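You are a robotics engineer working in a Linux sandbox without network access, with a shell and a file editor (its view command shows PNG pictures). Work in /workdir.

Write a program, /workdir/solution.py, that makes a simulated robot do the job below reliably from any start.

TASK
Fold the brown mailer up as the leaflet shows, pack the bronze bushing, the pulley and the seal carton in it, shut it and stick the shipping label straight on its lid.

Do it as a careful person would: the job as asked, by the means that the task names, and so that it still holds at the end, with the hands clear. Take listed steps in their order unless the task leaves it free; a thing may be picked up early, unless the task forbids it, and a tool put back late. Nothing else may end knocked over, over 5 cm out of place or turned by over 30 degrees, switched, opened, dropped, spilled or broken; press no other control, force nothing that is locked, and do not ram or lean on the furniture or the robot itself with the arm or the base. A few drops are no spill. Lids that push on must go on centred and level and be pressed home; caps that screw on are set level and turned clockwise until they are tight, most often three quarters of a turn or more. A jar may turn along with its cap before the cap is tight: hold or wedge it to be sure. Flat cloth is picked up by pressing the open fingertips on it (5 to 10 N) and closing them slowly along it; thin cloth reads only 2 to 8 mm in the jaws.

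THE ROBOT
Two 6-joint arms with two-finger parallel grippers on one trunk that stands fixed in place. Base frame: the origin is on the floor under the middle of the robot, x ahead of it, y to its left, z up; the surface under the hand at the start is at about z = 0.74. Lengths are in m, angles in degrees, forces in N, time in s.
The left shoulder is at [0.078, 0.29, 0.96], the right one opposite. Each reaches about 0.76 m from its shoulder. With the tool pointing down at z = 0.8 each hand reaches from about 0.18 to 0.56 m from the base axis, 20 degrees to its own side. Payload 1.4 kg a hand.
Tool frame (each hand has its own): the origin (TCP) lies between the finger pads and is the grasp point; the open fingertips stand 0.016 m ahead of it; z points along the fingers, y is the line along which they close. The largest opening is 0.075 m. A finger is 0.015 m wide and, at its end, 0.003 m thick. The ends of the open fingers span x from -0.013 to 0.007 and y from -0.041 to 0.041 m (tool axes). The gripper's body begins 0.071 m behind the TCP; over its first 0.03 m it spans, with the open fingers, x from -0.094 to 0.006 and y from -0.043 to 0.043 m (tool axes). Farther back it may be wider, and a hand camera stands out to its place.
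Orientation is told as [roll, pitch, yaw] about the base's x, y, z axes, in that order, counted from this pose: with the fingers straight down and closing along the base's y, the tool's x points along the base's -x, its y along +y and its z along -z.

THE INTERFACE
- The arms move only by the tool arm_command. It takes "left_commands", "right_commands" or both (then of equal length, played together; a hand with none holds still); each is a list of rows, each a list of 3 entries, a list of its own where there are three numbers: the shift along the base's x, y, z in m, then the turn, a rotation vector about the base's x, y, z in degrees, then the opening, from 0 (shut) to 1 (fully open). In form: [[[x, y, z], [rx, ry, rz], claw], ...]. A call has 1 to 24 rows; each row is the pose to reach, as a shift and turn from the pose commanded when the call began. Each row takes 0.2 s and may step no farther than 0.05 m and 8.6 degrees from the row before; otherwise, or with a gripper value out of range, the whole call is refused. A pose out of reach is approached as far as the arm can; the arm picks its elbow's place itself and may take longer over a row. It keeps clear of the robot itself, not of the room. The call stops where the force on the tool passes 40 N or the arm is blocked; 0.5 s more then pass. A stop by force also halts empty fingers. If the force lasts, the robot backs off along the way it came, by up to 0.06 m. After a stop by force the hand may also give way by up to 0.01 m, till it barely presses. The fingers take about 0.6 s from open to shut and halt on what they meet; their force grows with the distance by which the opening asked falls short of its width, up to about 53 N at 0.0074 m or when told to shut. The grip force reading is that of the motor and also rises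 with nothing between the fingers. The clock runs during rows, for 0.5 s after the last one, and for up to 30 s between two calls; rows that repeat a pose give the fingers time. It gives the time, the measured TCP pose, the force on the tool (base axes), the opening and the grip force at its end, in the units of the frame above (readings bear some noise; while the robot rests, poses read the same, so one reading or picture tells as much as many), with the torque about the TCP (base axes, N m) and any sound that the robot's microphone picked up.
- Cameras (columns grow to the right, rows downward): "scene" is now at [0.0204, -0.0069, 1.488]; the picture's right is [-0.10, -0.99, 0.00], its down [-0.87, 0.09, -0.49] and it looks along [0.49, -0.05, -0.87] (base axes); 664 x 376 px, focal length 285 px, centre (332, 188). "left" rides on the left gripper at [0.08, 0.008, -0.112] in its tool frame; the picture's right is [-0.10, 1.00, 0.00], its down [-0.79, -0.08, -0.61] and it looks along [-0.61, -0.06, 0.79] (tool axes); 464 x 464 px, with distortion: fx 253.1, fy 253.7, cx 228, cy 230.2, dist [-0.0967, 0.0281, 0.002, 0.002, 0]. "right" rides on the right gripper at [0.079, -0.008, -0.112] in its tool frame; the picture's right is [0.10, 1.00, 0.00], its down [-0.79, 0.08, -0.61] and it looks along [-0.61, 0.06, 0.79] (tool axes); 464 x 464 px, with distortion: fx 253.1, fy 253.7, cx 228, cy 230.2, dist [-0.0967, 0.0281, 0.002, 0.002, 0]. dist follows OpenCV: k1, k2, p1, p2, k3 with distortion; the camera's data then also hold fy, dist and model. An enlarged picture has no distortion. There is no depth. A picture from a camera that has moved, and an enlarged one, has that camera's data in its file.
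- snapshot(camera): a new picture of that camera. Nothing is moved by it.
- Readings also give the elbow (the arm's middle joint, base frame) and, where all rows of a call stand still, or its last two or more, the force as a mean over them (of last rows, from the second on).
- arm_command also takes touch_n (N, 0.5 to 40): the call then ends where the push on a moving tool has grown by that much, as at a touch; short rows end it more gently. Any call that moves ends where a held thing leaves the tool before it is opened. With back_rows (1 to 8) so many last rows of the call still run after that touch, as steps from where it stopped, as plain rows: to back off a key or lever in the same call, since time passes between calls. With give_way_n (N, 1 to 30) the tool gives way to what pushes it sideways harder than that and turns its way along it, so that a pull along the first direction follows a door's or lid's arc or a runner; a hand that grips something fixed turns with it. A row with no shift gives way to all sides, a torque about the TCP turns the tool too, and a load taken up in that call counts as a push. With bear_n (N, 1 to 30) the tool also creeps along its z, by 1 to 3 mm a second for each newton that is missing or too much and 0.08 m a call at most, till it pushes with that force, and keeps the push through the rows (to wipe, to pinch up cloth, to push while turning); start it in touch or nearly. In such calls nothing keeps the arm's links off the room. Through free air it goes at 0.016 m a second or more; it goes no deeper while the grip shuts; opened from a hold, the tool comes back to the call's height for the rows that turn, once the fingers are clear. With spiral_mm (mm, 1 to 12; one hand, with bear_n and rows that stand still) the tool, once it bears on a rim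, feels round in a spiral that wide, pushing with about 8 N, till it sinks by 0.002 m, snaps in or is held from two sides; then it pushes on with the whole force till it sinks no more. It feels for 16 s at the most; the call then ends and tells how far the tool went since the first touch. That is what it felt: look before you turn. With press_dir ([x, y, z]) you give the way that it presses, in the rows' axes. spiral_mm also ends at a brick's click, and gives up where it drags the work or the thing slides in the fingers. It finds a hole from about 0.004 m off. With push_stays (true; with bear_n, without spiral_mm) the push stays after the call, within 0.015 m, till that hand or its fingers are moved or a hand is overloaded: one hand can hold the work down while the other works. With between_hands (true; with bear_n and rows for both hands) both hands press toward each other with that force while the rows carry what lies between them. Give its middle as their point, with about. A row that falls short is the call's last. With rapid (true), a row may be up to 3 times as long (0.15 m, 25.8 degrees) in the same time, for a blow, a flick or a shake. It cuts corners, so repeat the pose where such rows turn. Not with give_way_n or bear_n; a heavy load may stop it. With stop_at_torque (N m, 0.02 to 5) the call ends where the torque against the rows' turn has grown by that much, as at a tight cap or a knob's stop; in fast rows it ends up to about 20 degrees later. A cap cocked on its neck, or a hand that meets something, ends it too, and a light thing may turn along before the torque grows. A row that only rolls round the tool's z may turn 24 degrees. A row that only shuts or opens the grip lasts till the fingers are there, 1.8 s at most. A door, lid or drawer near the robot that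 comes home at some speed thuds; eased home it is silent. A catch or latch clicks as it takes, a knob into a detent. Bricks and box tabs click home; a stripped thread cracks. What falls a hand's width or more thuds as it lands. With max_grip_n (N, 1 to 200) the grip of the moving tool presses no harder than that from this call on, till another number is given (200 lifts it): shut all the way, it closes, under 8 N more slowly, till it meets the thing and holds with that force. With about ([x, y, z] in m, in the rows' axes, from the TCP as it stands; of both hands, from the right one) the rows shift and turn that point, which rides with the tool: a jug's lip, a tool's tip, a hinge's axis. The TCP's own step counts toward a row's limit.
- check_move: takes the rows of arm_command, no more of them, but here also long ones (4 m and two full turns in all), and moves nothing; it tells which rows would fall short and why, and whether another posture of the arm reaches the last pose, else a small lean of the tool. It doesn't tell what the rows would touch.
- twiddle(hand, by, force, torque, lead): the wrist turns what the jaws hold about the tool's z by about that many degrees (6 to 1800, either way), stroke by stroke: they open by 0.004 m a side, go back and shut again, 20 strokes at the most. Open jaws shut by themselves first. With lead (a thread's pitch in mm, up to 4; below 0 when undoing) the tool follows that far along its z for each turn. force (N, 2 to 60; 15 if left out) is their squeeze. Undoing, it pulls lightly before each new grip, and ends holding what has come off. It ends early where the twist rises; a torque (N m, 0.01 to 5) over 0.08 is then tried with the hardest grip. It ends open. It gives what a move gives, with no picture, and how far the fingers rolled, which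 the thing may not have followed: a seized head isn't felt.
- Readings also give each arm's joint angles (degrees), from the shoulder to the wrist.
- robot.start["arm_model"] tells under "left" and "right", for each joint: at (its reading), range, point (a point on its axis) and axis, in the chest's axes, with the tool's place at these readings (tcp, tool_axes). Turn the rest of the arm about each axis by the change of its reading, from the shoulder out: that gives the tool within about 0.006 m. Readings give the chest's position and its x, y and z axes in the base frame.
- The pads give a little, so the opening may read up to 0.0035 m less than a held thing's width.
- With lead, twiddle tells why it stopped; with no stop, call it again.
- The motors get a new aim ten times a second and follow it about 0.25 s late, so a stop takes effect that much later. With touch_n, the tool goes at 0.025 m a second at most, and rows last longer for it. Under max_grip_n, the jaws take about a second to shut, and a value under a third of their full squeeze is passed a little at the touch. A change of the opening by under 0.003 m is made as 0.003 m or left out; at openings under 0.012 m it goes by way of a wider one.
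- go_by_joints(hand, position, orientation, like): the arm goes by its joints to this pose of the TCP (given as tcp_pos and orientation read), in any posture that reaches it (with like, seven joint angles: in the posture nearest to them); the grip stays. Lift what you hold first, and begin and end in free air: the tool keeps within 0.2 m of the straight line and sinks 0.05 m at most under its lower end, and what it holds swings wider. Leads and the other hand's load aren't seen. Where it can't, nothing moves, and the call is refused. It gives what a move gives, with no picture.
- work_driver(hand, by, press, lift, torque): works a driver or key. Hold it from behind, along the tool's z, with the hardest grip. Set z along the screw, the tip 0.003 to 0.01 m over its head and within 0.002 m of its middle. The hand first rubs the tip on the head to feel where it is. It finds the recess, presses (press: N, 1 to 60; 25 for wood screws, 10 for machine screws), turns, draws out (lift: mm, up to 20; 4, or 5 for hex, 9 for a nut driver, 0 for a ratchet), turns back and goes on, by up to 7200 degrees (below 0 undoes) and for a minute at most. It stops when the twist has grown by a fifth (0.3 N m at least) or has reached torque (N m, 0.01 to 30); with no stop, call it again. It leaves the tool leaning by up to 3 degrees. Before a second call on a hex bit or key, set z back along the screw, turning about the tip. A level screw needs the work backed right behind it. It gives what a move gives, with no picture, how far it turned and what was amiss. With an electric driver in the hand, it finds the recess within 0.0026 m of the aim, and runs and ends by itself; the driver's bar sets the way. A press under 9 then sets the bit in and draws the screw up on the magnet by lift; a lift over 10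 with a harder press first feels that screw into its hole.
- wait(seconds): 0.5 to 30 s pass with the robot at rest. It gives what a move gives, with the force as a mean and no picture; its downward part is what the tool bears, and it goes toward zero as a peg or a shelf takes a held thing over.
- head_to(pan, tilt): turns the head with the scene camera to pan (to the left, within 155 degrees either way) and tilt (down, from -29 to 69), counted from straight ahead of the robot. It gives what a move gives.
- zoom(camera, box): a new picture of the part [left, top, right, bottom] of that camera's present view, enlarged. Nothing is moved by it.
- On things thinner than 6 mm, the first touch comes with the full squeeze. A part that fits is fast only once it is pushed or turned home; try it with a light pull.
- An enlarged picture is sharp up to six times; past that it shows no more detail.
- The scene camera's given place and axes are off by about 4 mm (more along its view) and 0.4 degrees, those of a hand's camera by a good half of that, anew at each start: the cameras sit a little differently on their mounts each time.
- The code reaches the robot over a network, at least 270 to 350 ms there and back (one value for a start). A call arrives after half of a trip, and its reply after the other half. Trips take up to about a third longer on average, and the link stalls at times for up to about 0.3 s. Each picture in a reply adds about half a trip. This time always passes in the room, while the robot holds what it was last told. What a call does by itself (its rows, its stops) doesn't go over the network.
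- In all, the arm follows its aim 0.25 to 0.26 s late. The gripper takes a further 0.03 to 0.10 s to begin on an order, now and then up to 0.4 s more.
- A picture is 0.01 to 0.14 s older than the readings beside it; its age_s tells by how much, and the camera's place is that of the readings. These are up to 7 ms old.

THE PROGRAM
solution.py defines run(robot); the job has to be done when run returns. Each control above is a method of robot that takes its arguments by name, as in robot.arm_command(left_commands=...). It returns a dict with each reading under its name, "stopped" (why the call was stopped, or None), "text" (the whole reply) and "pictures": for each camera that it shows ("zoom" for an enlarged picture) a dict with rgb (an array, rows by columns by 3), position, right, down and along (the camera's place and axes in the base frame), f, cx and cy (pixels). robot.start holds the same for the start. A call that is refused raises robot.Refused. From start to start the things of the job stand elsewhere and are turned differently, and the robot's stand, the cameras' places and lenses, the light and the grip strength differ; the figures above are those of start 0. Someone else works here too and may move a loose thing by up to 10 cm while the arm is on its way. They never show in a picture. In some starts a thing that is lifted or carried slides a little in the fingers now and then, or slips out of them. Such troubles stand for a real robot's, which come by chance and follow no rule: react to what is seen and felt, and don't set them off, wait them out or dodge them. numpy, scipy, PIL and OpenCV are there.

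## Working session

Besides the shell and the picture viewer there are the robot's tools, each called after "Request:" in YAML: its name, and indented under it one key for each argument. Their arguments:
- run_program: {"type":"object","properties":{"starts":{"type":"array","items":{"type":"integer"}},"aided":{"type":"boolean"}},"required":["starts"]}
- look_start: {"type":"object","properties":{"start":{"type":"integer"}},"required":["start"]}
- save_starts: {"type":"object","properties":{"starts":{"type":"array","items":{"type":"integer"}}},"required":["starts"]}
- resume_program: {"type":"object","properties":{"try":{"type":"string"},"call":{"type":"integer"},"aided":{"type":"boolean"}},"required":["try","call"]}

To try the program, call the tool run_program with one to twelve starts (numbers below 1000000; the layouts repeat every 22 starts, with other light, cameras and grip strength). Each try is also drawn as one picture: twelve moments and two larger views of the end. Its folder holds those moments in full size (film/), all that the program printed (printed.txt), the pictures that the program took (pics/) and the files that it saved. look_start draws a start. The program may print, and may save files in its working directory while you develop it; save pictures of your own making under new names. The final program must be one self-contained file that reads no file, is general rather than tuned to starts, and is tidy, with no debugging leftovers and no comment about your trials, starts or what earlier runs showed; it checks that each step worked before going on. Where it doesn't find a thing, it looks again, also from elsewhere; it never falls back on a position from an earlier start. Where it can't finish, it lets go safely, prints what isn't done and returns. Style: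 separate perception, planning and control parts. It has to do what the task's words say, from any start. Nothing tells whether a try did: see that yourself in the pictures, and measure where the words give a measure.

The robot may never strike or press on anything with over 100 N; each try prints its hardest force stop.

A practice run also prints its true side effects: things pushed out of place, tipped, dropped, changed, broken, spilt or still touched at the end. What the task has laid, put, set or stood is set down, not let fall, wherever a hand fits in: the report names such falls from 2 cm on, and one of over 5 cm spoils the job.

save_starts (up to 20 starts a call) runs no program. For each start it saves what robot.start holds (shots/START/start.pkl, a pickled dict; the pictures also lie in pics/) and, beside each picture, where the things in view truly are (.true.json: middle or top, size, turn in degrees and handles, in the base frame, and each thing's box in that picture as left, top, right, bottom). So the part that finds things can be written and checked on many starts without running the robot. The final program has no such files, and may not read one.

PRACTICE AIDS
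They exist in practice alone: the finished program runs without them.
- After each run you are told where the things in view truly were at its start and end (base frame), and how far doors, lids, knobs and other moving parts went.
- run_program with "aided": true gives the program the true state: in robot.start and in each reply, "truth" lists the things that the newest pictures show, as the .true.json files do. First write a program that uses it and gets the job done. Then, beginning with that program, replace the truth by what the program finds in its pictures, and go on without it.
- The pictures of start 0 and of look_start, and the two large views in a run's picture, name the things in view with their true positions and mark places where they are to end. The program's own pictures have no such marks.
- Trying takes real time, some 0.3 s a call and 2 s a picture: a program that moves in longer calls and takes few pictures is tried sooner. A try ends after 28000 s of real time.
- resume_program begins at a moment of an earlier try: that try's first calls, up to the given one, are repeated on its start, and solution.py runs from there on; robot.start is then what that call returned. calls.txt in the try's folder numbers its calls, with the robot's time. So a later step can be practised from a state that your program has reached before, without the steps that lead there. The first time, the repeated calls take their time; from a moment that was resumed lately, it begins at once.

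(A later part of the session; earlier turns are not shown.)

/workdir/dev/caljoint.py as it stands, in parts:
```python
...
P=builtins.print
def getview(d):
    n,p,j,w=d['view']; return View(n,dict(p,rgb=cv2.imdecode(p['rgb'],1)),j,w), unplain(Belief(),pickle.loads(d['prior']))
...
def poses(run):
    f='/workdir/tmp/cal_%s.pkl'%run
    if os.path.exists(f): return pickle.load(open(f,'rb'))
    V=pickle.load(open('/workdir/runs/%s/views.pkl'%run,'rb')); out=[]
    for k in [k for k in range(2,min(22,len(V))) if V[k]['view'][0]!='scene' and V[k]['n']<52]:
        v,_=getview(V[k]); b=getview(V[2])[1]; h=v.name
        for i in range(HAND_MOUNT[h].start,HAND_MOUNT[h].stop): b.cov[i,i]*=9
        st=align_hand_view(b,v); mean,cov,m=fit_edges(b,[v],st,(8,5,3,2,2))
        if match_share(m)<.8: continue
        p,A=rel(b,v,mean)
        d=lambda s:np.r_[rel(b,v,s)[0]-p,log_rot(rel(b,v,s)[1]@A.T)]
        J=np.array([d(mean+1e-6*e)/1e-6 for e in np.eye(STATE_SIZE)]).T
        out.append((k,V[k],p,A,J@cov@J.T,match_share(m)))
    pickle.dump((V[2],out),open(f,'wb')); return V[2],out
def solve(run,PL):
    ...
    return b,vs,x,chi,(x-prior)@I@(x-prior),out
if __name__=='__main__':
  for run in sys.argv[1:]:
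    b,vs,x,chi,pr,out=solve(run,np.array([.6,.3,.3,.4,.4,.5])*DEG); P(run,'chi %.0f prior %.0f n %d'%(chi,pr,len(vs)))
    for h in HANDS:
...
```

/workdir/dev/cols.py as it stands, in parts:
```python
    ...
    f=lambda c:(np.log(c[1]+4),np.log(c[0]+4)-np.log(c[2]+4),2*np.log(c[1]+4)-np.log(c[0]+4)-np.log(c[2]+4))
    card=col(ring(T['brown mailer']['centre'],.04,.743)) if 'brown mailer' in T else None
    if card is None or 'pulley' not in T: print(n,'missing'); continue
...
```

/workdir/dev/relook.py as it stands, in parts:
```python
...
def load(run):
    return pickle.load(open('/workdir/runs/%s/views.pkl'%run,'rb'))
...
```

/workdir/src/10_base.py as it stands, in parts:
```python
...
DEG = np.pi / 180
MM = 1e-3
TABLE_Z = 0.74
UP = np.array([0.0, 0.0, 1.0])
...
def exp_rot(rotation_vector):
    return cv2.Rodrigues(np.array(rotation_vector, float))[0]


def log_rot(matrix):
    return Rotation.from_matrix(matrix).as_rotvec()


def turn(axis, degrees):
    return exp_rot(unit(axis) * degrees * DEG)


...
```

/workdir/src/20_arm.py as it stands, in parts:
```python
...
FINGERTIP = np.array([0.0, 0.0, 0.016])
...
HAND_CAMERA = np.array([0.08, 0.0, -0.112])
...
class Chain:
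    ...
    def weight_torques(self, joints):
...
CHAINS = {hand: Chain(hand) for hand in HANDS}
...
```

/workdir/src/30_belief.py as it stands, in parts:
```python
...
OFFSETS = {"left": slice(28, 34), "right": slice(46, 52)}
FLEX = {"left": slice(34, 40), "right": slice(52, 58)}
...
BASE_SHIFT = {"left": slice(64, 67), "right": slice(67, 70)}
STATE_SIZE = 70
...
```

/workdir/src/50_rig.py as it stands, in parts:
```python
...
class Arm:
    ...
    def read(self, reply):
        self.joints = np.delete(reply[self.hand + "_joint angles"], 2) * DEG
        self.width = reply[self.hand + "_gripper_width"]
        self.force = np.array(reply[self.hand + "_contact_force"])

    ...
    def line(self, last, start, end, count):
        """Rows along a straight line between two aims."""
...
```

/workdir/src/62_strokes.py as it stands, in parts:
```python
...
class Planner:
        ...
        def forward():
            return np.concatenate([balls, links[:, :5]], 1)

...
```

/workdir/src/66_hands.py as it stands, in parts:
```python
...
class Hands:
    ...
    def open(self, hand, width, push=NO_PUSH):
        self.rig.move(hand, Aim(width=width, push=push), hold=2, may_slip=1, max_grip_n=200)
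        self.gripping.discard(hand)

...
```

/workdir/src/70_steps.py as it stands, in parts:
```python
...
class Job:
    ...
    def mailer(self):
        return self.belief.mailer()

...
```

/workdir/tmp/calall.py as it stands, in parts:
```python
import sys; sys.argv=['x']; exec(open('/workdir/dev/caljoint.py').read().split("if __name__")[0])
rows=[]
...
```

```bash
cd /workdir; tail -3 runs/113_start*/log.txt | cut -c1-200; cat > tmp/calm.py <<'EOF'
import sys; args=sys.argv[1:]; sys.argv=['x']; exec(open('/workdir/dev/caljoint.py').read().split("if __name__")[0].replace("range(2,min(22,len(V))) if V[k]['view'][0]!='scene' and V[k]['n']<52","range(2,len(V)) if V[k]['view'][0]!='scene'"))
for run in args:
    b,vs,x,chi,pr,out=solve(run,np.array([.6,.5,.5,.8,.6,.6])*DEG); P(run,'chi %.0f prior %.0f n %d'%(chi,pr,len(vs))); h='left'
    P(' ',h,'offs',np.round(x[OFFSETS[h]]/DEG,1).tolist(),'flex',np.round(x[FLEX[h]]/DEG,2).tolist(),'base',np.round(x[BASE_SHIFT[h]]*1e3).tolist())
    q=np.array([v.joints[h] for v in vs]); pl=x[STATE_SIZE:].reshape(-1,6); tq=np.array([CHAINS[h].weight_torques(a) for a in q])
    P('  sd',np.round(pl.std(0)/DEG,2).tolist())
    pickle.dump((q,pl,tq,x[:STATE_SIZE],[o[0] for o in out]),open('/workdir/tmp/pl_%s.pkl'%run,'wb'))
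EOF
python3 tmp/calm.py 113_start4 113_start21 113_start22 113_start31
```

```text
113_start4 chi 3 prior 39 n 13
  left offs [-0.4, 0.4, -1.0, 4.3, -0.4, -2.4] flex [0.08, -0.0, 0.11, 0.31, 0.34, 0.3] base [13.0, 2.0, -3.0]
  sd [0.25, 0.27, 0.31, 0.27, 0.19, 0.31]
113_start21 chi 116 prior 184 n 58
  left offs [-0.1, 0.6, -1.6, 4.7, -0.7, -1.6] flex [0.08, 0.05, 0.02, 0.26, 0.18, 0.3] base [9.0, 2.0, -2.0]
  sd [0.59, 0.24, 0.52, 0.37, 0.22, 0.31]
113_start22 chi 11 prior 29 n 59
  left offs [0.8, -0.4, -0.3, -1.0, 2.2, 0.3] flex [0.08, 0.05, 0.05, 0.31, 0.32, 0.3] base [-5.0, -1.0, 1.0]
  sd [0.16, 0.13, 0.19, 0.18, 0.14, 0.1]
113_start31 chi 128 prior 221 n 57
  left offs [0.6, 1.5, -2.5, 5.3, 2.7, -3.7] flex [0.08, -0.02, 0.07, 0.04, 0.28, 0.3] base [3.0, 2.0, -4.0]
  sd [0.44, 0.38, 0.65, 0.48, 0.18, 0.36]tail: option used in invalid context -- 3
```

```bash
cd /workdir && cat > tmp/plt.py <<'EOF'
import pickle,numpy as np,cv2,sys
runs=sys.argv[1:]; W,H=230,150; rows=[]
for run in runs:
    q,pl,tq,x,ks=pickle.load(open('/workdir/tmp/pl_%s.pkl'%run,'rb')); q=np.degrees(q); pl=np.degrees(pl)
    for X,lab in ((q,'q'),):
        for xi,name in ((None,'own'),(2,'q3')):
            row=[]
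            for j in range(6):
                xs=X[:,j if xi is None else xi]; im=np.full((H,W,3),255,np.uint8); cv2.rectangle(im,(0,0),(W-1,H-1),(0,0,0)); cv2.line(im,(0,H//2),(W,H//2),(200,200,200))
                for a,p in zip(xs,pl[:,j]): cv2.circle(im,(int(8+(a-xs.min())/(np.ptp(xs)+1e-9)*(W-16)),int(H/2-p*35)),2,(200,0,0),-1)
                cv2.putText(im,'%s J%d vs %s %d..%d'%(run[-2:],j+1,name,xs.min(),xs.max()),(4,12),0,.4,(0,0,0)); row.append(im)
            rows.append(np.hstack(row))
cv2.imwrite('/workdir/tmp/a.png',np.vstack(rows))
EOF
python3 tmp/plt.py 113_start4 113_start21 113_start31
```

```text
(no output)
```

View /workdir/tmp/a.png

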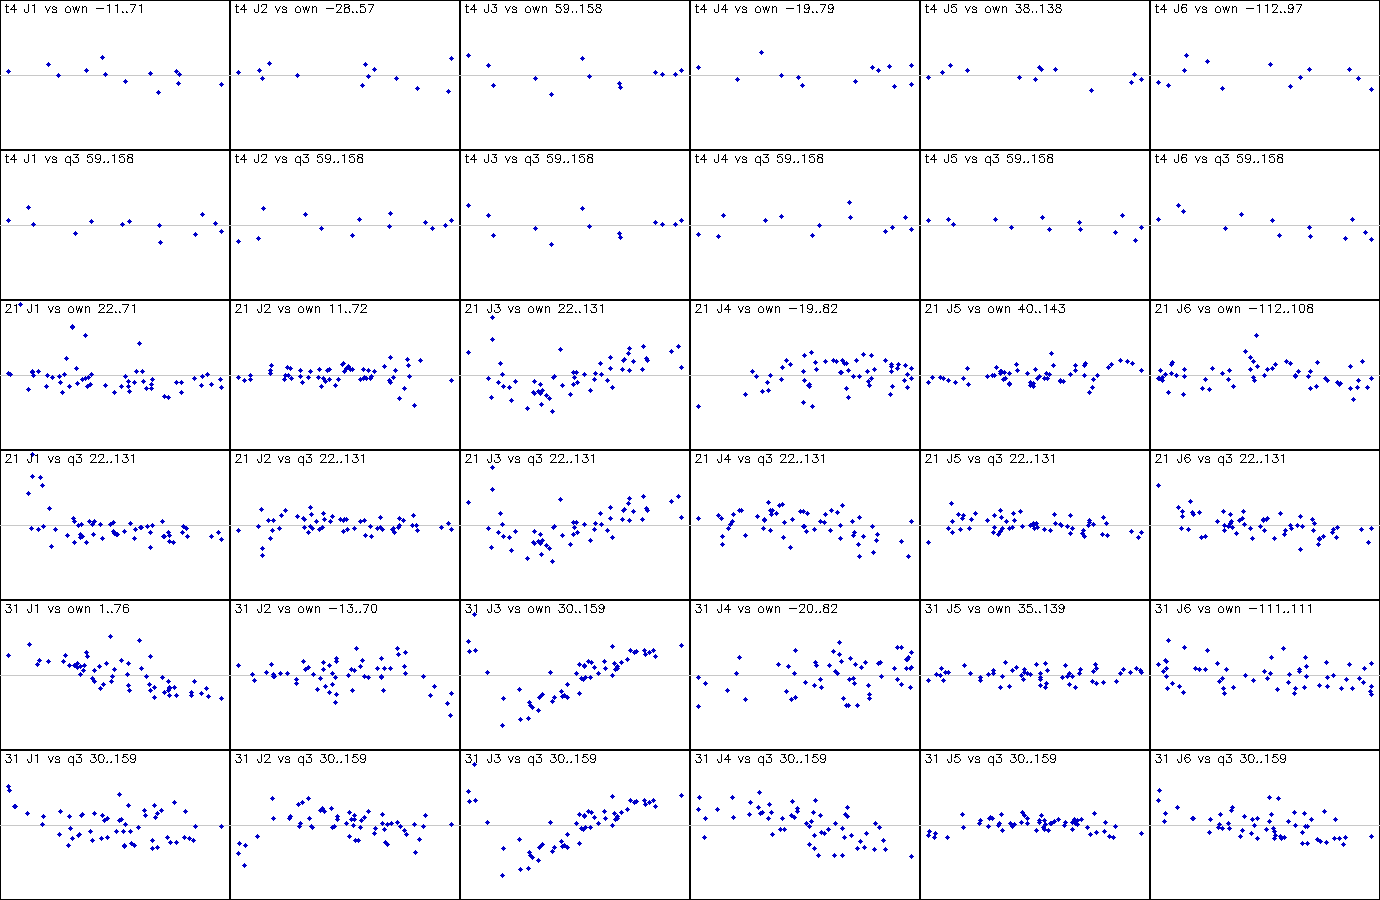

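```bash
cd /workdir && cat > tmp/calt.py <<'EOF'
import sys; args=sys.argv[1:]; sys.argv=['x']; exec(open('/workdir/dev/caljoint.py').read().split("if __name__")[0])
W,H=230,130; rows=[]
for run in args:
    d0,out=poses(run); b=getview(d0)[1]; h='left'; M=b.mailer()
    t=[t for t in d0['truth'] or [] if t['name']=='brown mailer'] 
    if not t: t=[t for o in out for t in o[1]['truth'] or [] if t['name']=='brown mailer']
    org=np.r_[t[0]['centre'][:2],TABLE_Z]; P(run,np.round((M.origin-org)*1e3,1),M.yaw-t[0]['yaw'])
    D=[]
    for k,d,p,A,C,sh in out:
        v=getview(d)[0]; q=v.joints[h]; tcp,ax=CHAINS[h].forward(q)[:2]
        cp,cA=org+M.axes@p,M.axes@A
        R=cA@v.axes.T; ttcp=cp+R@(tcp-v.position)
        D.append((q,tcp,ax,ttcp-tcp,log_rot(R)))
    pickle.dump(D,open('/workdir/tmp/D_%s.pkl'%run,'wb'))
    q=np.array([d[0] for d in D])/DEG
    for frame in ('base','tool'):
        E=np.array([np.r_[F.T@d[3]*1e3,F.T@d[4]/DEG] for d in D for F in [np.eye(3) if frame=='base' else d[2]]]); ok=q[:,2]>50
        P('  ',frame,'mean',np.round(E[ok].mean(0),1).tolist(),'sd',np.round(E[ok].std(0),1).tolist())
    E=np.array([np.r_[F.T@d[3]*1e3,F.T@d[4]/DEG] for d in D for F in [turn(UP,-d[0][0]/DEG)]])
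    P('   arm mean',np.round(E[ok].mean(0),1).tolist(),'sd',np.round(E[ok].std(0),1).tolist())
    E0=np.array([np.r_[d[3]*1e3,d[4]/DEG] for d in D])
    for EE,lab in ((E0,'base'),(E,'arm')):
      row=[]
      for j in range(6):
        xs=q[:,2]; im=np.full((H,W,3),255,np.uint8); cv2.rectangle(im,(0,0),(W-1,H-1),(0,0,0)); cv2.line(im,(0,H//2),(W,H//2),(200,200,200))
        for a,p in zip(xs,EE[:,j]): cv2.circle(im,(int(8+(a-20)/140*(W-16)),int(H/2-p*(4 if j<3 else 12))),2,(200,0,0),-1)
        cv2.putText(im,'%s %s %s'%(run[-2:],lab,'x y z rx ry rz'.split()[j]),(4,12),0,.4,(0,0,0)); row.append(im)
      rows.append(np.hstack(row))
cv2.imwrite('/workdir/tmp/a.png',np.vstack(rows))
EOF
python3 tmp/calt.py 113_start4 113_start21 113_start22 113_start31
```

```text
113_start4 [ 6.9  3.6 -0. ] 0.14942383814229743
   base mean [9.6, 5.8, -9.9, 2.7, 3.1, -1.8] sd [4.9, 6.2, 6.5, 2.0, 0.6, 0.4]
   tool mean [-3.8, 4.4, 11.2, 0.3, 1.0, 2.3] sd [8.1, 7.2, 7.4, 3.2, 1.8, 2.3]
   arm mean [2.2, 9.5, -9.9, -0.0, 4.4, -1.8] sd [5.6, 7.9, 6.5, 0.7, 1.4, 0.4]
113_start21 [ 2.7 -0.6  0. ] -0.30761592583081665
   base mean [7.0, 10.0, -8.6, 3.1, 3.1, -1.6] sd [4.3, 4.7, 5.6, 1.3, 0.5, 0.3]
   tool mean [-2.7, 4.3, 6.0, 0.6, 1.5, 1.6] sd [8.9, 10.5, 6.7, 3.2, 2.2, 1.9]
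   arm mean [-2.7, 11.7, -8.6, -0.1, 4.5, -1.6] sd [4.1, 5.3, 5.6, 0.3, 0.7, 0.3]
113_start22 [-5.7 -1.  -0. ] -0.4273664750748054
   base mean [-0.1, -3.8, -0.0, 0.9, -1.8, 0.2] sd [1.4, 1.6, 2.9, 0.7, 0.4, 0.4]
   tool mean [-0.9, -0.4, 0.9, -0.9, -0.5, 0.2] sd [2.2, 2.3, 3.9, 1.0, 1.6, 0.4]
   arm mean [2.3, -2.8, -0.0, 2.0, -0.9, 0.2] sd [1.7, 1.7, 2.9, 0.4, 0.3, 0.4]
113_start31 [-6.   4.2 -0. ] -0.2935076825911267
   base mean [8.1, 7.4, -7.1, 5.5, 0.8, -3.4] sd [5.0, 5.0, 6.4, 1.6, 0.9, 0.8]
   tool mean [-0.8, 6.8, 7.7, -1.4, 1.3, 4.4] sd [9.0, 7.0, 5.0, 3.6, 2.7, 2.0]
   arm mean [-0.7, 10.8, -7.1, 3.2, 4.5, -3.4] sd [3.7, 6.3, 6.4, 0.7, 1.9, 0.8]
```

View /workdir/tmp/a.png

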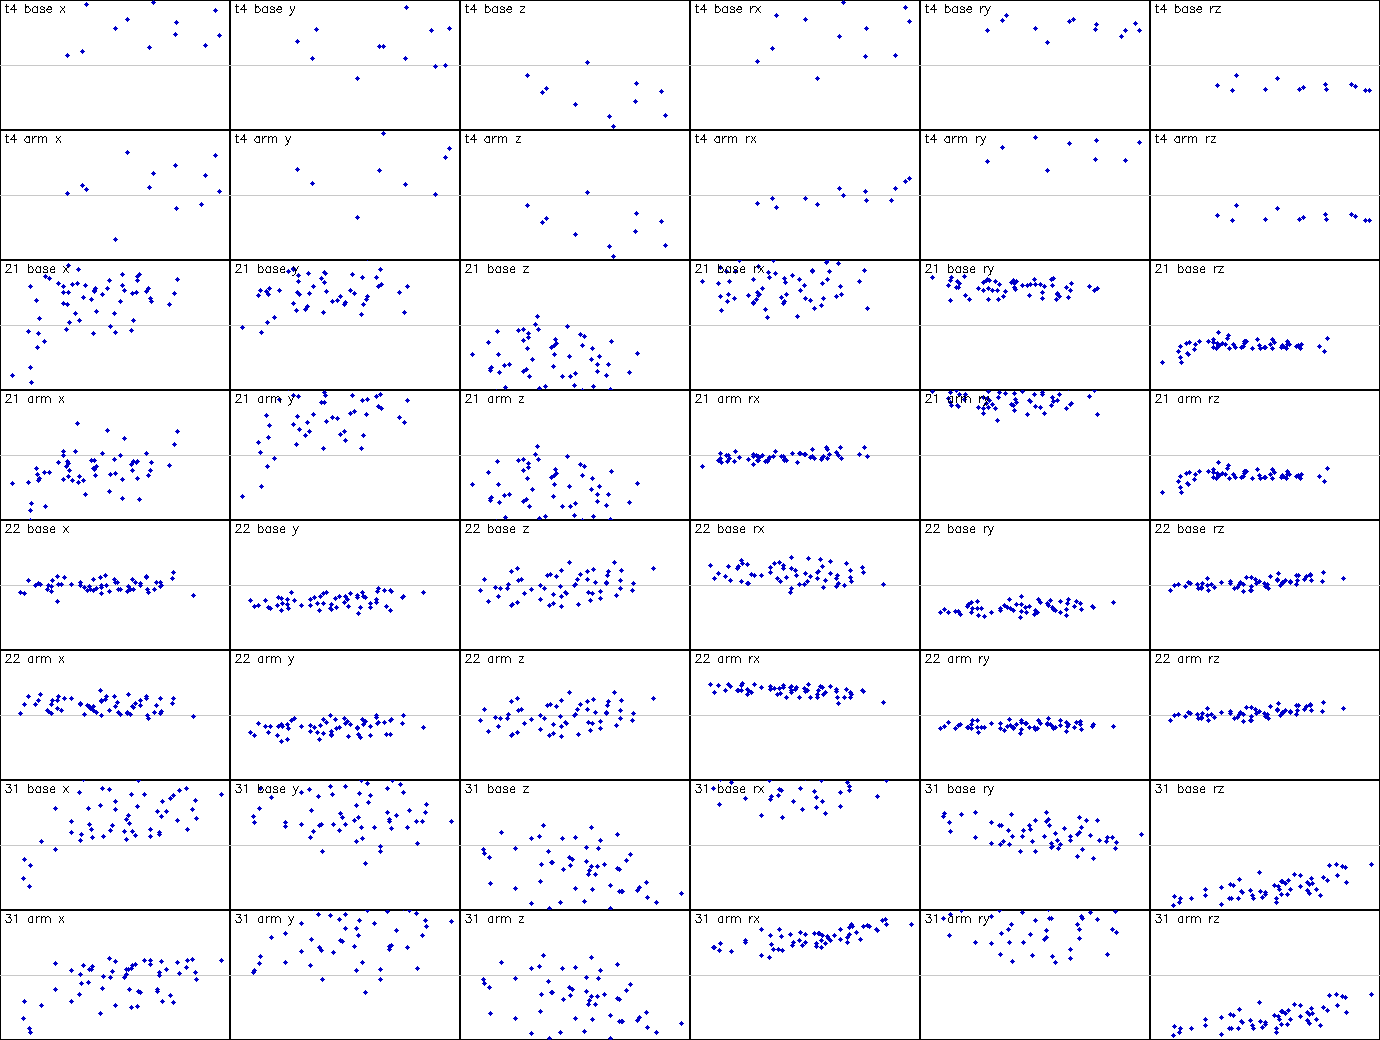

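```bash
cd /workdir && cat > tmp/calu.py <<'EOF'
import sys; args=sys.argv[1:]; sys.argv=['x']; exec(open('/workdir/dev/caljoint.py').read().split("if __name__")[0])
for run in args:
    d0,out=poses(run); h='left'; R=[]
    D=pickle.load(open('/workdir/tmp/D_%s.pkl'%run,'rb'))
    for (k,d,p,A,C,sh),dd in zip(out,D):
        v=getview(d)[0]; q=v.joints[h]; tcp,ax=CHAINS[h].forward(q)[:2]
        R.append((q[2]/DEG,np.round(q/DEG).astype(int).tolist(),np.round(ax.T@(v.position-tcp)*1e3,1).tolist(),np.round(log_rot(ax.T@v.axes)/DEG,1).tolist(),np.round(dd[3]*1e3).astype(int).tolist(),np.round(dd[4]/DEG,1).tolist()))
    R.sort(); P(run)
    for r in R[:9]+R[12::12]: P(*r[1:])
EOF
python3 tmp/calu.py 113_start21 113_start31
```

```text
113_start21
[52, 72, 23, 82, 118, -11] [78.1, 7.1, -109.1] [-29.2, -31.6, 91.3] [-13, -1, -7] [3.6, 3.9, -3.2]
[52, 60, 33, 80, 96, -17] [79.9, 7.4, -111.0] [-28.5, -31.4, 91.7] [-2, 7, -4] [3.4, 3.3, -2.2]
[65, 59, 34, 76, 100, 108] [80.7, 8.2, -110.9] [-28.5, -31.4, 91.7] [10, 23, -11] [4.8, 2.1, -1.8]
[37, 57, 35, 73, 75, 98] [81.0, 8.5, -110.7] [-28.5, -31.4, 91.8] [-11, 9, -11] [2.4, 3.7, -2.7]
[25, 61, 35, 72, 54, 86] [80.2, 8.1, -110.8] [-28.4, -31.3, 91.8] [-14, -2, -11] [1.2, 4.0, -3.1]
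[55, 56, 38, 63, 129, -109] [79.5, 7.6, -110.5] [-28.4, -31.5, 91.7] [6, 8, -17] [4.4, 3.2, -1.6]
[37, 59, 39, 80, 77, -22] [80.4, 7.9, -110.1] [-28.4, -31.4, 91.8] [-6, 1, -2] [2.0, 3.6, -2.4]
[40, 54, 40, 73, 59, 53] [80.7, 8.2, -110.3] [-28.5, -31.3, 91.8] [-2, 8, -7] [2.6, 3.1, -2.4]
[49, 48, 41, 76, 111, -98] [80.0, 7.8, -111.4] [-28.5, -31.3, 91.8] [2, 9, -12] [3.6, 3.5, -1.4]
[44, 53, 53, 73, 83, 33] [80.5, 7.8, -110.9] [-28.4, -31.3, 91.8] [10, 13, -1] [2.5, 3.1, -1.4]
[69, 41, 66, 80, 116, 20] [80.4, 7.2, -110.7] [-28.4, -31.3, 91.9] [14, 13, -1] [4.3, 2.1, -0.9]
[55, 29, 87, 48, 83, 74] [80.8, 8.2, -110.7] [-28.4, -31.3, 91.8] [11, 19, -8] [3.8, 2.5, -1.7]
[66, 26, 104, 35, 143, -60] [79.7, 7.3, -111.0] [-28.4, -31.4, 91.7] [12, 7, -12] [5.3, 2.6, -1.4]
113_start31
[37, 69, 30, 81, 90, -60] [79.2, 6.8, -111.3] [-28.3, -31.3, 91.8] [-8, 7, -1] [4.7, 2.4, -5.1]
[48, 71, 31, 76, 116, -101] [79.1, 7.5, -111.3] [-28.3, -31.4, 91.7] [-4, 6, -2] [6.3, 2.6, -4.3]
[29, 70, 34, 82, 71, 35] [80.1, 7.7, -110.7] [-28.4, -31.3, 91.8] [-10, 9, -3] [3.4, 1.9, -4.8]
[51, 62, 34, 80, 93, 111] [79.8, 8.1, -111.0] [-28.5, -31.4, 91.8] [-5, 14, -10] [5.6, 1.1, -4.5]
[44, 64, 42, 80, 107, 7] [79.3, 7.1, -110.8] [-28.4, -31.4, 91.8] [1, 12, 3] [5.2, 2.6, -4.4]
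[44, 49, 51, 78, 117, -102] [78.7, 8.4, -111.5] [-28.4, -31.3, 92.0] [9, 6, -1] [6.3, 2.7, -3.7]
[34, 44, 51, 82, 61, 104] [79.2, 7.8, -110.8] [-28.4, -31.4, 91.8] [-1, 5, -11] [3.9, 0.6, -4.2]
[51, 47, 61, 56, 90, 103] [80.1, 7.8, -111.3] [-28.4, -31.4, 91.7] [6, 13, -15] [6.2, 0.1, -3.6]
[21, 52, 62, 83, 68, -62] [79.5, 8.2, -110.6] [-28.5, -31.4, 91.8] [3, 5, 2] [2.4, 1.9, -5.0]
[71, 52, 69, 67, 137, -44] [78.8, 7.3, -112.0] [-28.5, -31.3, 91.8] [17, 3, 5] [7.6, 0.3, -3.4]
[58, 31, 91, 49, 84, 80] [79.7, 7.6, -110.8] [-28.6, -31.4, 91.7] [9, 15, -11] [5.6, -0.5, -4.1]
[66, 14, 107, 55, 116, -32] [78.8, 6.9, -111.4] [-28.5, -31.4, 91.8] [17, 12, 1] [7.0, 0.0, -3.7]
[66, 0, 128, 23, 104, 110] [80.0, 8.2, -111.5] [-28.4, -31.4, 91.8] [12, 13, -18] [7.2, -1.1, -2.7]
```

```bash
cd /workdir && cat > tmp/calv.py <<'EOF'
import sys; args=sys.argv[1:]; sys.argv=['x']; exec(open('/workdir/dev/caljoint.py').read().split("if __name__")[0])
W,H=230,130; rows=[]; ch=CHAINS['left']
for run in args:
    D=pickle.load(open('/workdir/tmp/D_%s.pkl'%run,'rb')); E=[]; Q=[]
    for q,tcp,ax,dp,dr in D:
        A=exp_rot(dr)@ax; qt=ch.solve(tcp+dp+A@FINGERTIP,A); E.append((qt-q)/DEG); Q.append(q/DEG)
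    E=np.array(E); Q=np.array(Q); pickle.dump((Q,E),open('/workdir/tmp/E_%s.pkl'%run,'wb'))
    P(run,'mean',np.round(np.nanmean(E,0),1).tolist(),'sd',np.round(np.nanstd(E,0),1).tolist())
    for xi in (0,2,4):
      row=[]
      for j in range(6):
        xs=Q[:,xi]; im=np.full((H,W,3),255,np.uint8); cv2.rectangle(im,(0,0),(W-1,H-1),(0,0,0)); cv2.line(im,(0,H//2),(W,H//2),(200,200,200))
        for a,p,q3 in zip(xs,E[:,j],Q[:,2]):
            if p==p: cv2.circle(im,(int(8+(a-xs.min())/np.ptp(xs)*(W-16)),int(H/2-p*7)),2,(200,0,0) if q3>47 else (0,0,255),-1)
        cv2.putText(im,'%s e%d vs q%d %d..%d'%(run[-2:],j+1,xi+1,xs.min(),xs.max()),(4,12),0,.4,(0,0,0)); row.append(im)
      rows.append(np.hstack(row))
cv2.imwrite('/workdir/tmp/a.png',np.vstack(rows))
EOF
python3 tmp/calv.py 113_start21 113_start31 113_start22
```

```text
113_start21 mean [-1.5, 3.9, -5.4, 6.0, -1.0, -3.4] sd [0.9, 1.6, 3.6, 2.6, 0.5, 0.8]
113_start31 mean [-0.5, 3.9, -4.7, 4.8, 2.5, -5.0] sd [1.1, 1.0, 2.5, 2.3, 0.6, 1.2]
113_start22 mean [1.1, -0.2, 0.6, -1.2, 2.3, 0.7] sd [0.2, 0.6, 1.2, 0.8, 0.3, 0.2]
```

View /workdir/tmp/a.png

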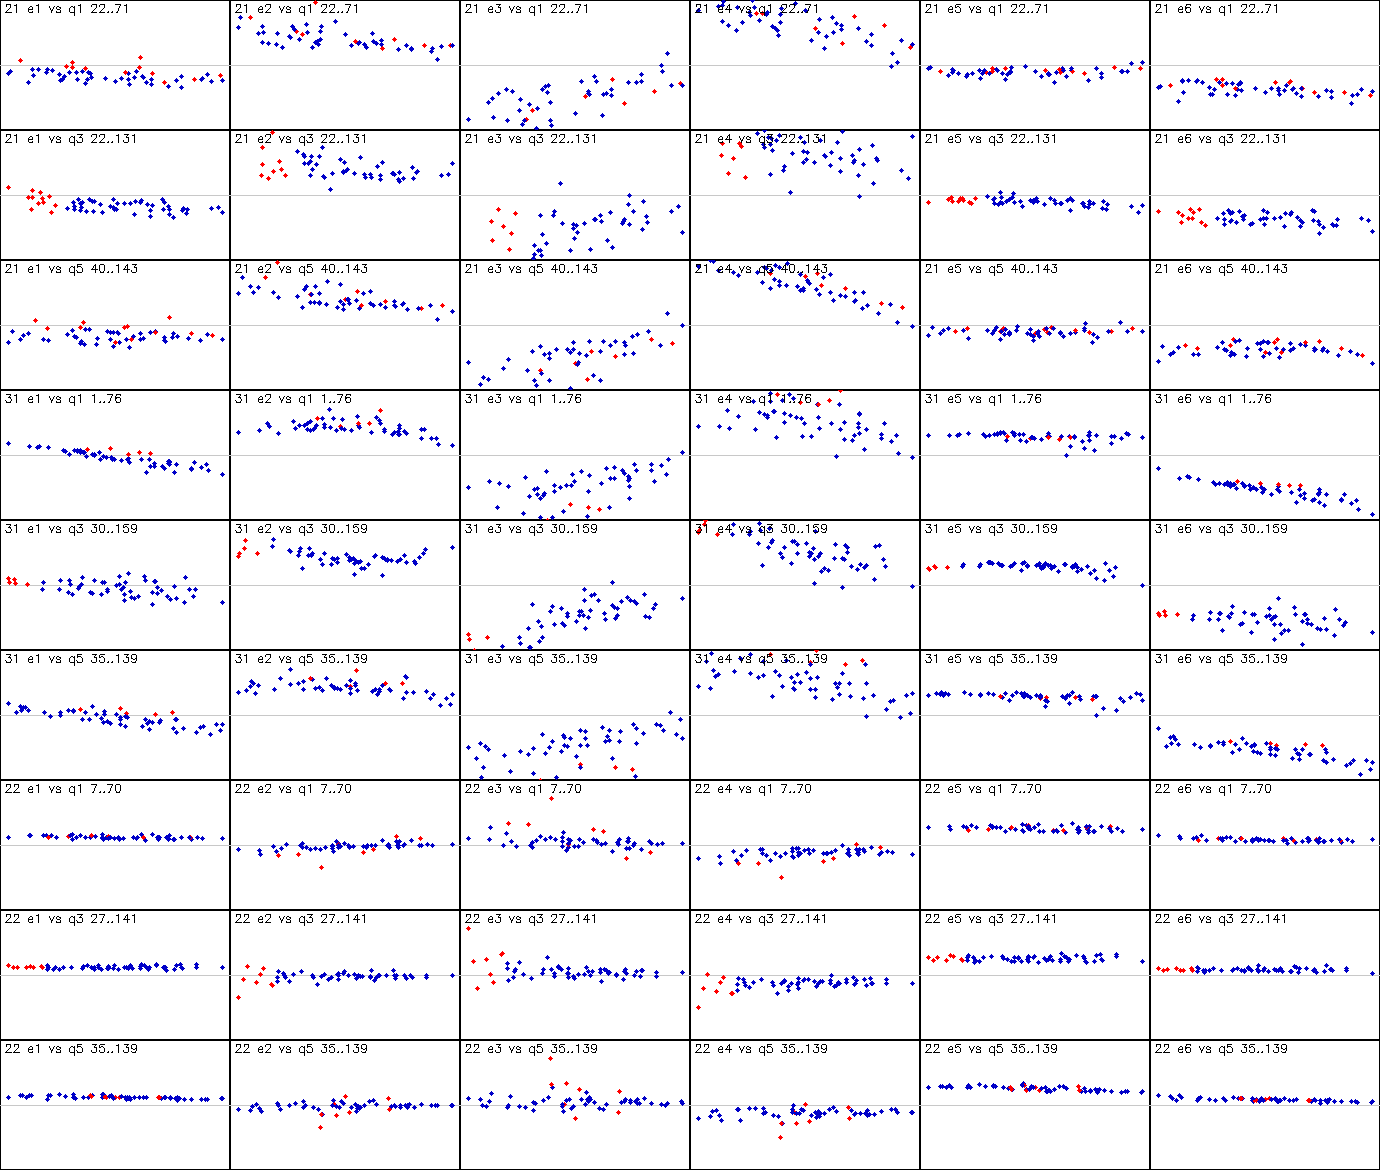

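```bash
cd /workdir && cat > tmp/calw.py <<'EOF'
import sys; args=sys.argv[1:]; sys.argv=['x']; exec(open('/workdir/dev/caljoint.py').read().split("if __name__")[0])
from scipy.optimize import least_squares
ch=CHAINS['left']; FL=np.array([0.08, 0.08, 0.08, 0.3, 0.3, 0.3])*DEG
def jac(q):
    tcp,ax,pts,axes=ch.forward(q); return np.vstack([np.cross(axes,tcp-pts).T,axes.T])
def predict(x,q,tq,model):
    e=x[:6]*DEG+(FL+x[15:21]*DEG)*tq; s=x[6:9]*MM
    if model=='shift': p,A=ch.forward(q+e)[:2]; p=p+s
    elif model=='arm': p,A=ch.forward(q+e)[:2]; p=p+turn(UP,-q[0]/DEG)@s
    elif model=='tool': p,A=ch.forward(q+e)[:2]; p=p+A@s
    elif model=='none': p,A=ch.forward(q+e)[:2]
    elif model=='null':
        J=jac(q)[:3]; p,A=ch.forward(q+e-x[22]*J.T@np.linalg.solve(J@J.T+(x[21]*.01)**2*np.eye(3),J@(x[:6]*DEG)))[:2]; p=p+s
    elif model=='frac':
        p,A=ch.forward(q+e)[:2]; p=p+s-x[22]*jac(q)[:3]@(x[:6]*DEG)
    return p,A
def fit(D,model,lo):
    D=[d for d in D if d[0][2]>lo*DEG]; TQ=[ch.weight_torques(d[0]) for d in D]
    sd=np.array([3]*6+[12]*3+[2.5]*3+[.25]*3+[.01,.08,.1,.25,.2,.01]+[3,1]+[.3,2,2])
    def res(x,D=D,TQ=TQ,pri=True):
        r=[]
        for (q,tcp,ax,dp,dr),tq in zip(D,TQ):
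            p,A=predict(x,q,tq,model); At=turn(UP,x[23])@exp_rot(dr)@ax; c=np.array([.45,0,0]); pt=c+turn(UP,x[23])@(tcp+dp-c)+np.r_[x[24:26],0]*MM
            cam=HAND_CAMERA-FINGERTIP*0
            r.append(np.r_[(p+A@(cam+x[9:12]*MM)-pt-At@cam)/MM,log_rot(A@exp_rot(x[12:15]*DEG)@At.T)/DEG/.2])
        return np.r_[np.ravel(r),x/sd] if pri else np.array(r)
    x0=np.zeros(26); x0[21]=1; o=least_squares(res,x0); return o.x,res(o.x,pri=False),res
if __name__=='__main__':
  for run in args:
    D=pickle.load(open('/workdir/tmp/D_%s.pkl'%run,'rb')); P(run)
    for model in ('none','shift','arm','tool','frac'):
        x,r,_=fit(D,model,52); P('  ',model,'rms',np.round(r.std(0)*[1,1,1,.2,.2,.2],2).tolist(),'offs',np.round(x[:6],1).tolist(),'s',np.round(x[6:9]).tolist(),'mnt',np.round(x[9:12]).tolist(),'fl',np.round(x[16:20],2).tolist(),np.round(x[21:],2).tolist())
EOF
python3 tmp/calw.py 113_start21 113_start31 113_start22 113_start4
```

```text
113_start21
   none rms [0.94, 1.05, 1.52, 0.17, 0.14, 0.21] offs [-0.9, 1.1, -0.3, 3.8, -0.7, -1.6] s [0.0, -0.0, -0.0] mnt [-6.0, -0.0, 1.0] fl [-0.13, -0.05, 0.03, -0.32] [0.0, 0.0, 0.94, -11.27, 2.5]
   shift rms [0.88, 1.01, 1.53, 0.16, 0.14, 0.21] offs [-0.0, 0.3, -0.0, 4.2, -0.7, -1.6] s [17.0, 2.0, -4.0] mnt [-5.0, -0.0, -0.0] fl [-0.09, -0.08, 0.08, -0.32] [-0.0, -0.0, 0.06, -0.47, -0.05]
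   arm rms [0.88, 1.11, 1.51, 0.16, 0.14, 0.21] offs [-0.9, 0.0, 0.4, 4.0, -0.7, -1.6] s [5.0, 0.0, -2.0] mnt [-6.0, -0.0, 2.0] fl [-0.09, -0.1, 0.11, -0.32] [0.0, 0.0, 0.94, -9.13, 0.86]
   tool rms [0.94, 1.05, 1.52, 0.17, 0.14, 0.21] offs [-0.9, 1.1, -0.3, 3.8, -0.7, -1.6] s [-6.0, -0.0, 1.0] mnt [-0.0, -0.0, 0.0] fl [-0.13, -0.05, 0.03, -0.32] [-0.0, 0.0, 0.94, -11.23, 2.47]
   frac rms [0.87, 1.02, 1.53, 0.16, 0.14, 0.21] offs [-0.0, 0.2, -0.0, 4.2, -0.7, -1.6] s [17.0, 2.0, -4.0] mnt [-5.0, -0.0, -0.0] fl [-0.09, -0.08, 0.08, -0.33] [0.0, 0.01, 0.07, -0.46, -0.05]
113_start31
   none rms [0.77, 0.86, 1.43, 0.15, 0.14, 0.21] offs [0.1, 0.4, -0.3, 3.8, 2.7, -3.9] s [-0.0, 0.0, -0.0] mnt [0.0, -1.0, 3.0] fl [-0.1, 0.05, 0.09, 0.19] [-0.0, 0.0, 0.46, -14.29, 7.97]
   shift rms [0.77, 0.82, 1.33, 0.14, 0.14, 0.21] offs [0.5, -0.2, -0.2, 4.2, 2.7, -3.9] s [17.0, -6.0, -4.0] mnt [0.0, -1.0, 2.0] fl [-0.07, 0.01, 0.15, 0.18] [0.0, -0.0, 0.04, -0.47, 0.17]
   arm rms [0.75, 0.88, 1.37, 0.14, 0.13, 0.21] offs [0.0, -0.3, -0.0, 4.1, 2.7, -3.9] s [2.0, -1.0, -2.0] mnt [0.0, -1.0, 3.0] fl [-0.07, -0.0, 0.16, 0.19] [0.0, 0.0, 0.49, -13.92, 7.53]
   tool rms [0.77, 0.86, 1.43, 0.15, 0.14, 0.21] offs [0.1, 0.4, -0.3, 3.8, 2.7, -3.9] s [0.0, -1.0, 3.0] mnt [0.0, -0.0, 0.0] fl [-0.1, 0.05, 0.09, 0.19] [-0.0, 0.0, 0.46, -14.26, 7.95]
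   frac rms [0.77, 0.83, 1.27, 0.13, 0.14, 0.21] offs [0.4, -0.5, -0.2, 4.3, 2.7, -3.9] s [16.0, -6.0, -4.0] mnt [0.0, -1.0, 2.0] fl [-0.06, 0.03, 0.16, 0.18] [-0.0, 0.07, 0.15, -0.45, 0.18]
113_start22
   none rms [0.71, 0.9, 0.63, 0.1, 0.11, 0.15] offs [0.9, -0.6, -0.2, -0.9, 2.2, 0.3] s [0.0, -0.0, 0.0] mnt [0.0, -1.0, 2.0] fl [-0.04, -0.02, 0.04, -0.03] [-0.0, 0.0, -0.2, 0.96, 0.62]
   shift rms [0.7, 0.9, 0.62, 0.1, 0.11, 0.15] offs [0.7, -0.3, -0.2, -1.1, 2.2, 0.3] s [-2.0, -2.0, 2.0] mnt [0.0, -1.0, 2.0] fl [-0.05, -0.0, 0.01, -0.02] [0.0, 0.0, -0.01, 0.06, 0.04]
   arm rms [0.7, 0.9, 0.62, 0.1, 0.11, 0.15] offs [0.9, -0.4, -0.2, -1.1, 2.2, 0.3] s [-0.0, 0.0, 1.0] mnt [0.0, -1.0, 2.0] fl [-0.05, 0.0, 0.01, -0.02] [-0.0, -0.0, -0.21, 1.27, 0.44]
   tool rms [0.71, 0.9, 0.63, 0.1, 0.11, 0.15] offs [0.9, -0.6, -0.2, -0.9, 2.2, 0.3] s [0.0, -1.0, 2.0] mnt [0.0, -0.0, 0.0] fl [-0.04, -0.02, 0.04, -0.03] [0.0, -0.0, -0.2, 0.98, 0.6]
   frac rms [0.7, 0.9, 0.57, 0.1, 0.11, 0.15] offs [0.7, -0.3, -0.2, -1.1, 2.2, 0.3] s [-2.0, -2.0, 2.0] mnt [0.0, -1.0, 2.0] fl [-0.05, -0.01, 0.02, -0.03] [0.0, 0.07, -0.03, 0.05, 0.04]
113_start4
   none rms [0.96, 1.18, 1.18, 0.13, 0.24, 0.19] offs [-0.9, 0.6, -0.8, 4.2, -0.4, -2.4] s [-0.0, -0.0, -0.0] mnt [-4.0, 2.0, 7.0] fl [-0.1, 0.0, 0.07, 0.13] [-0.0, 0.0, 0.75, -12.12, 4.35]
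   shift rms [1.12, 0.97, 1.15, 0.11, 0.24, 0.19] offs [-0.2, 0.2, -0.6, 4.4, -0.4, -2.4] s [16.0, -0.0, -2.0] mnt [-4.0, 2.0, 6.0] fl [-0.09, -0.02, 0.11, 0.13] [0.0, -0.0, 0.05, -0.46, 0.01]
   arm rms [1.01, 1.19, 1.12, 0.11, 0.25, 0.2] offs [-0.8, 0.2, -0.8, 4.5, -0.4, -2.4] s [2.0, 1.0, -1.0] mnt [-4.0, 2.0, 8.0] fl [-0.08, -0.0, 0.14, 0.13] [-0.0, -0.0, 0.67, -11.08, 4.13]
   tool rms [0.91, 1.27, 1.18, 0.12, 0.24, 0.19] offs [-0.9, 0.6, -0.8, 4.3, -0.4, -2.4] s [-4.0, 2.0, 8.0] mnt [-0.0, 0.0, 0.0] fl [-0.1, -0.0, 0.08, 0.12] [0.0, -0.0, 0.75, -11.89, 4.2]
   frac rms [1.05, 0.89, 1.07, 0.12, 0.24, 0.19] offs [-0.1, 0.5, -0.5, 4.0, -0.4, -2.4] s [18.0, -1.0, -1.0] mnt [-4.0, 1.0, 5.0] fl [-0.09, -0.01, 0.09, 0.16] [-0.0, -0.17, -0.03, -0.5, 0.02]
```

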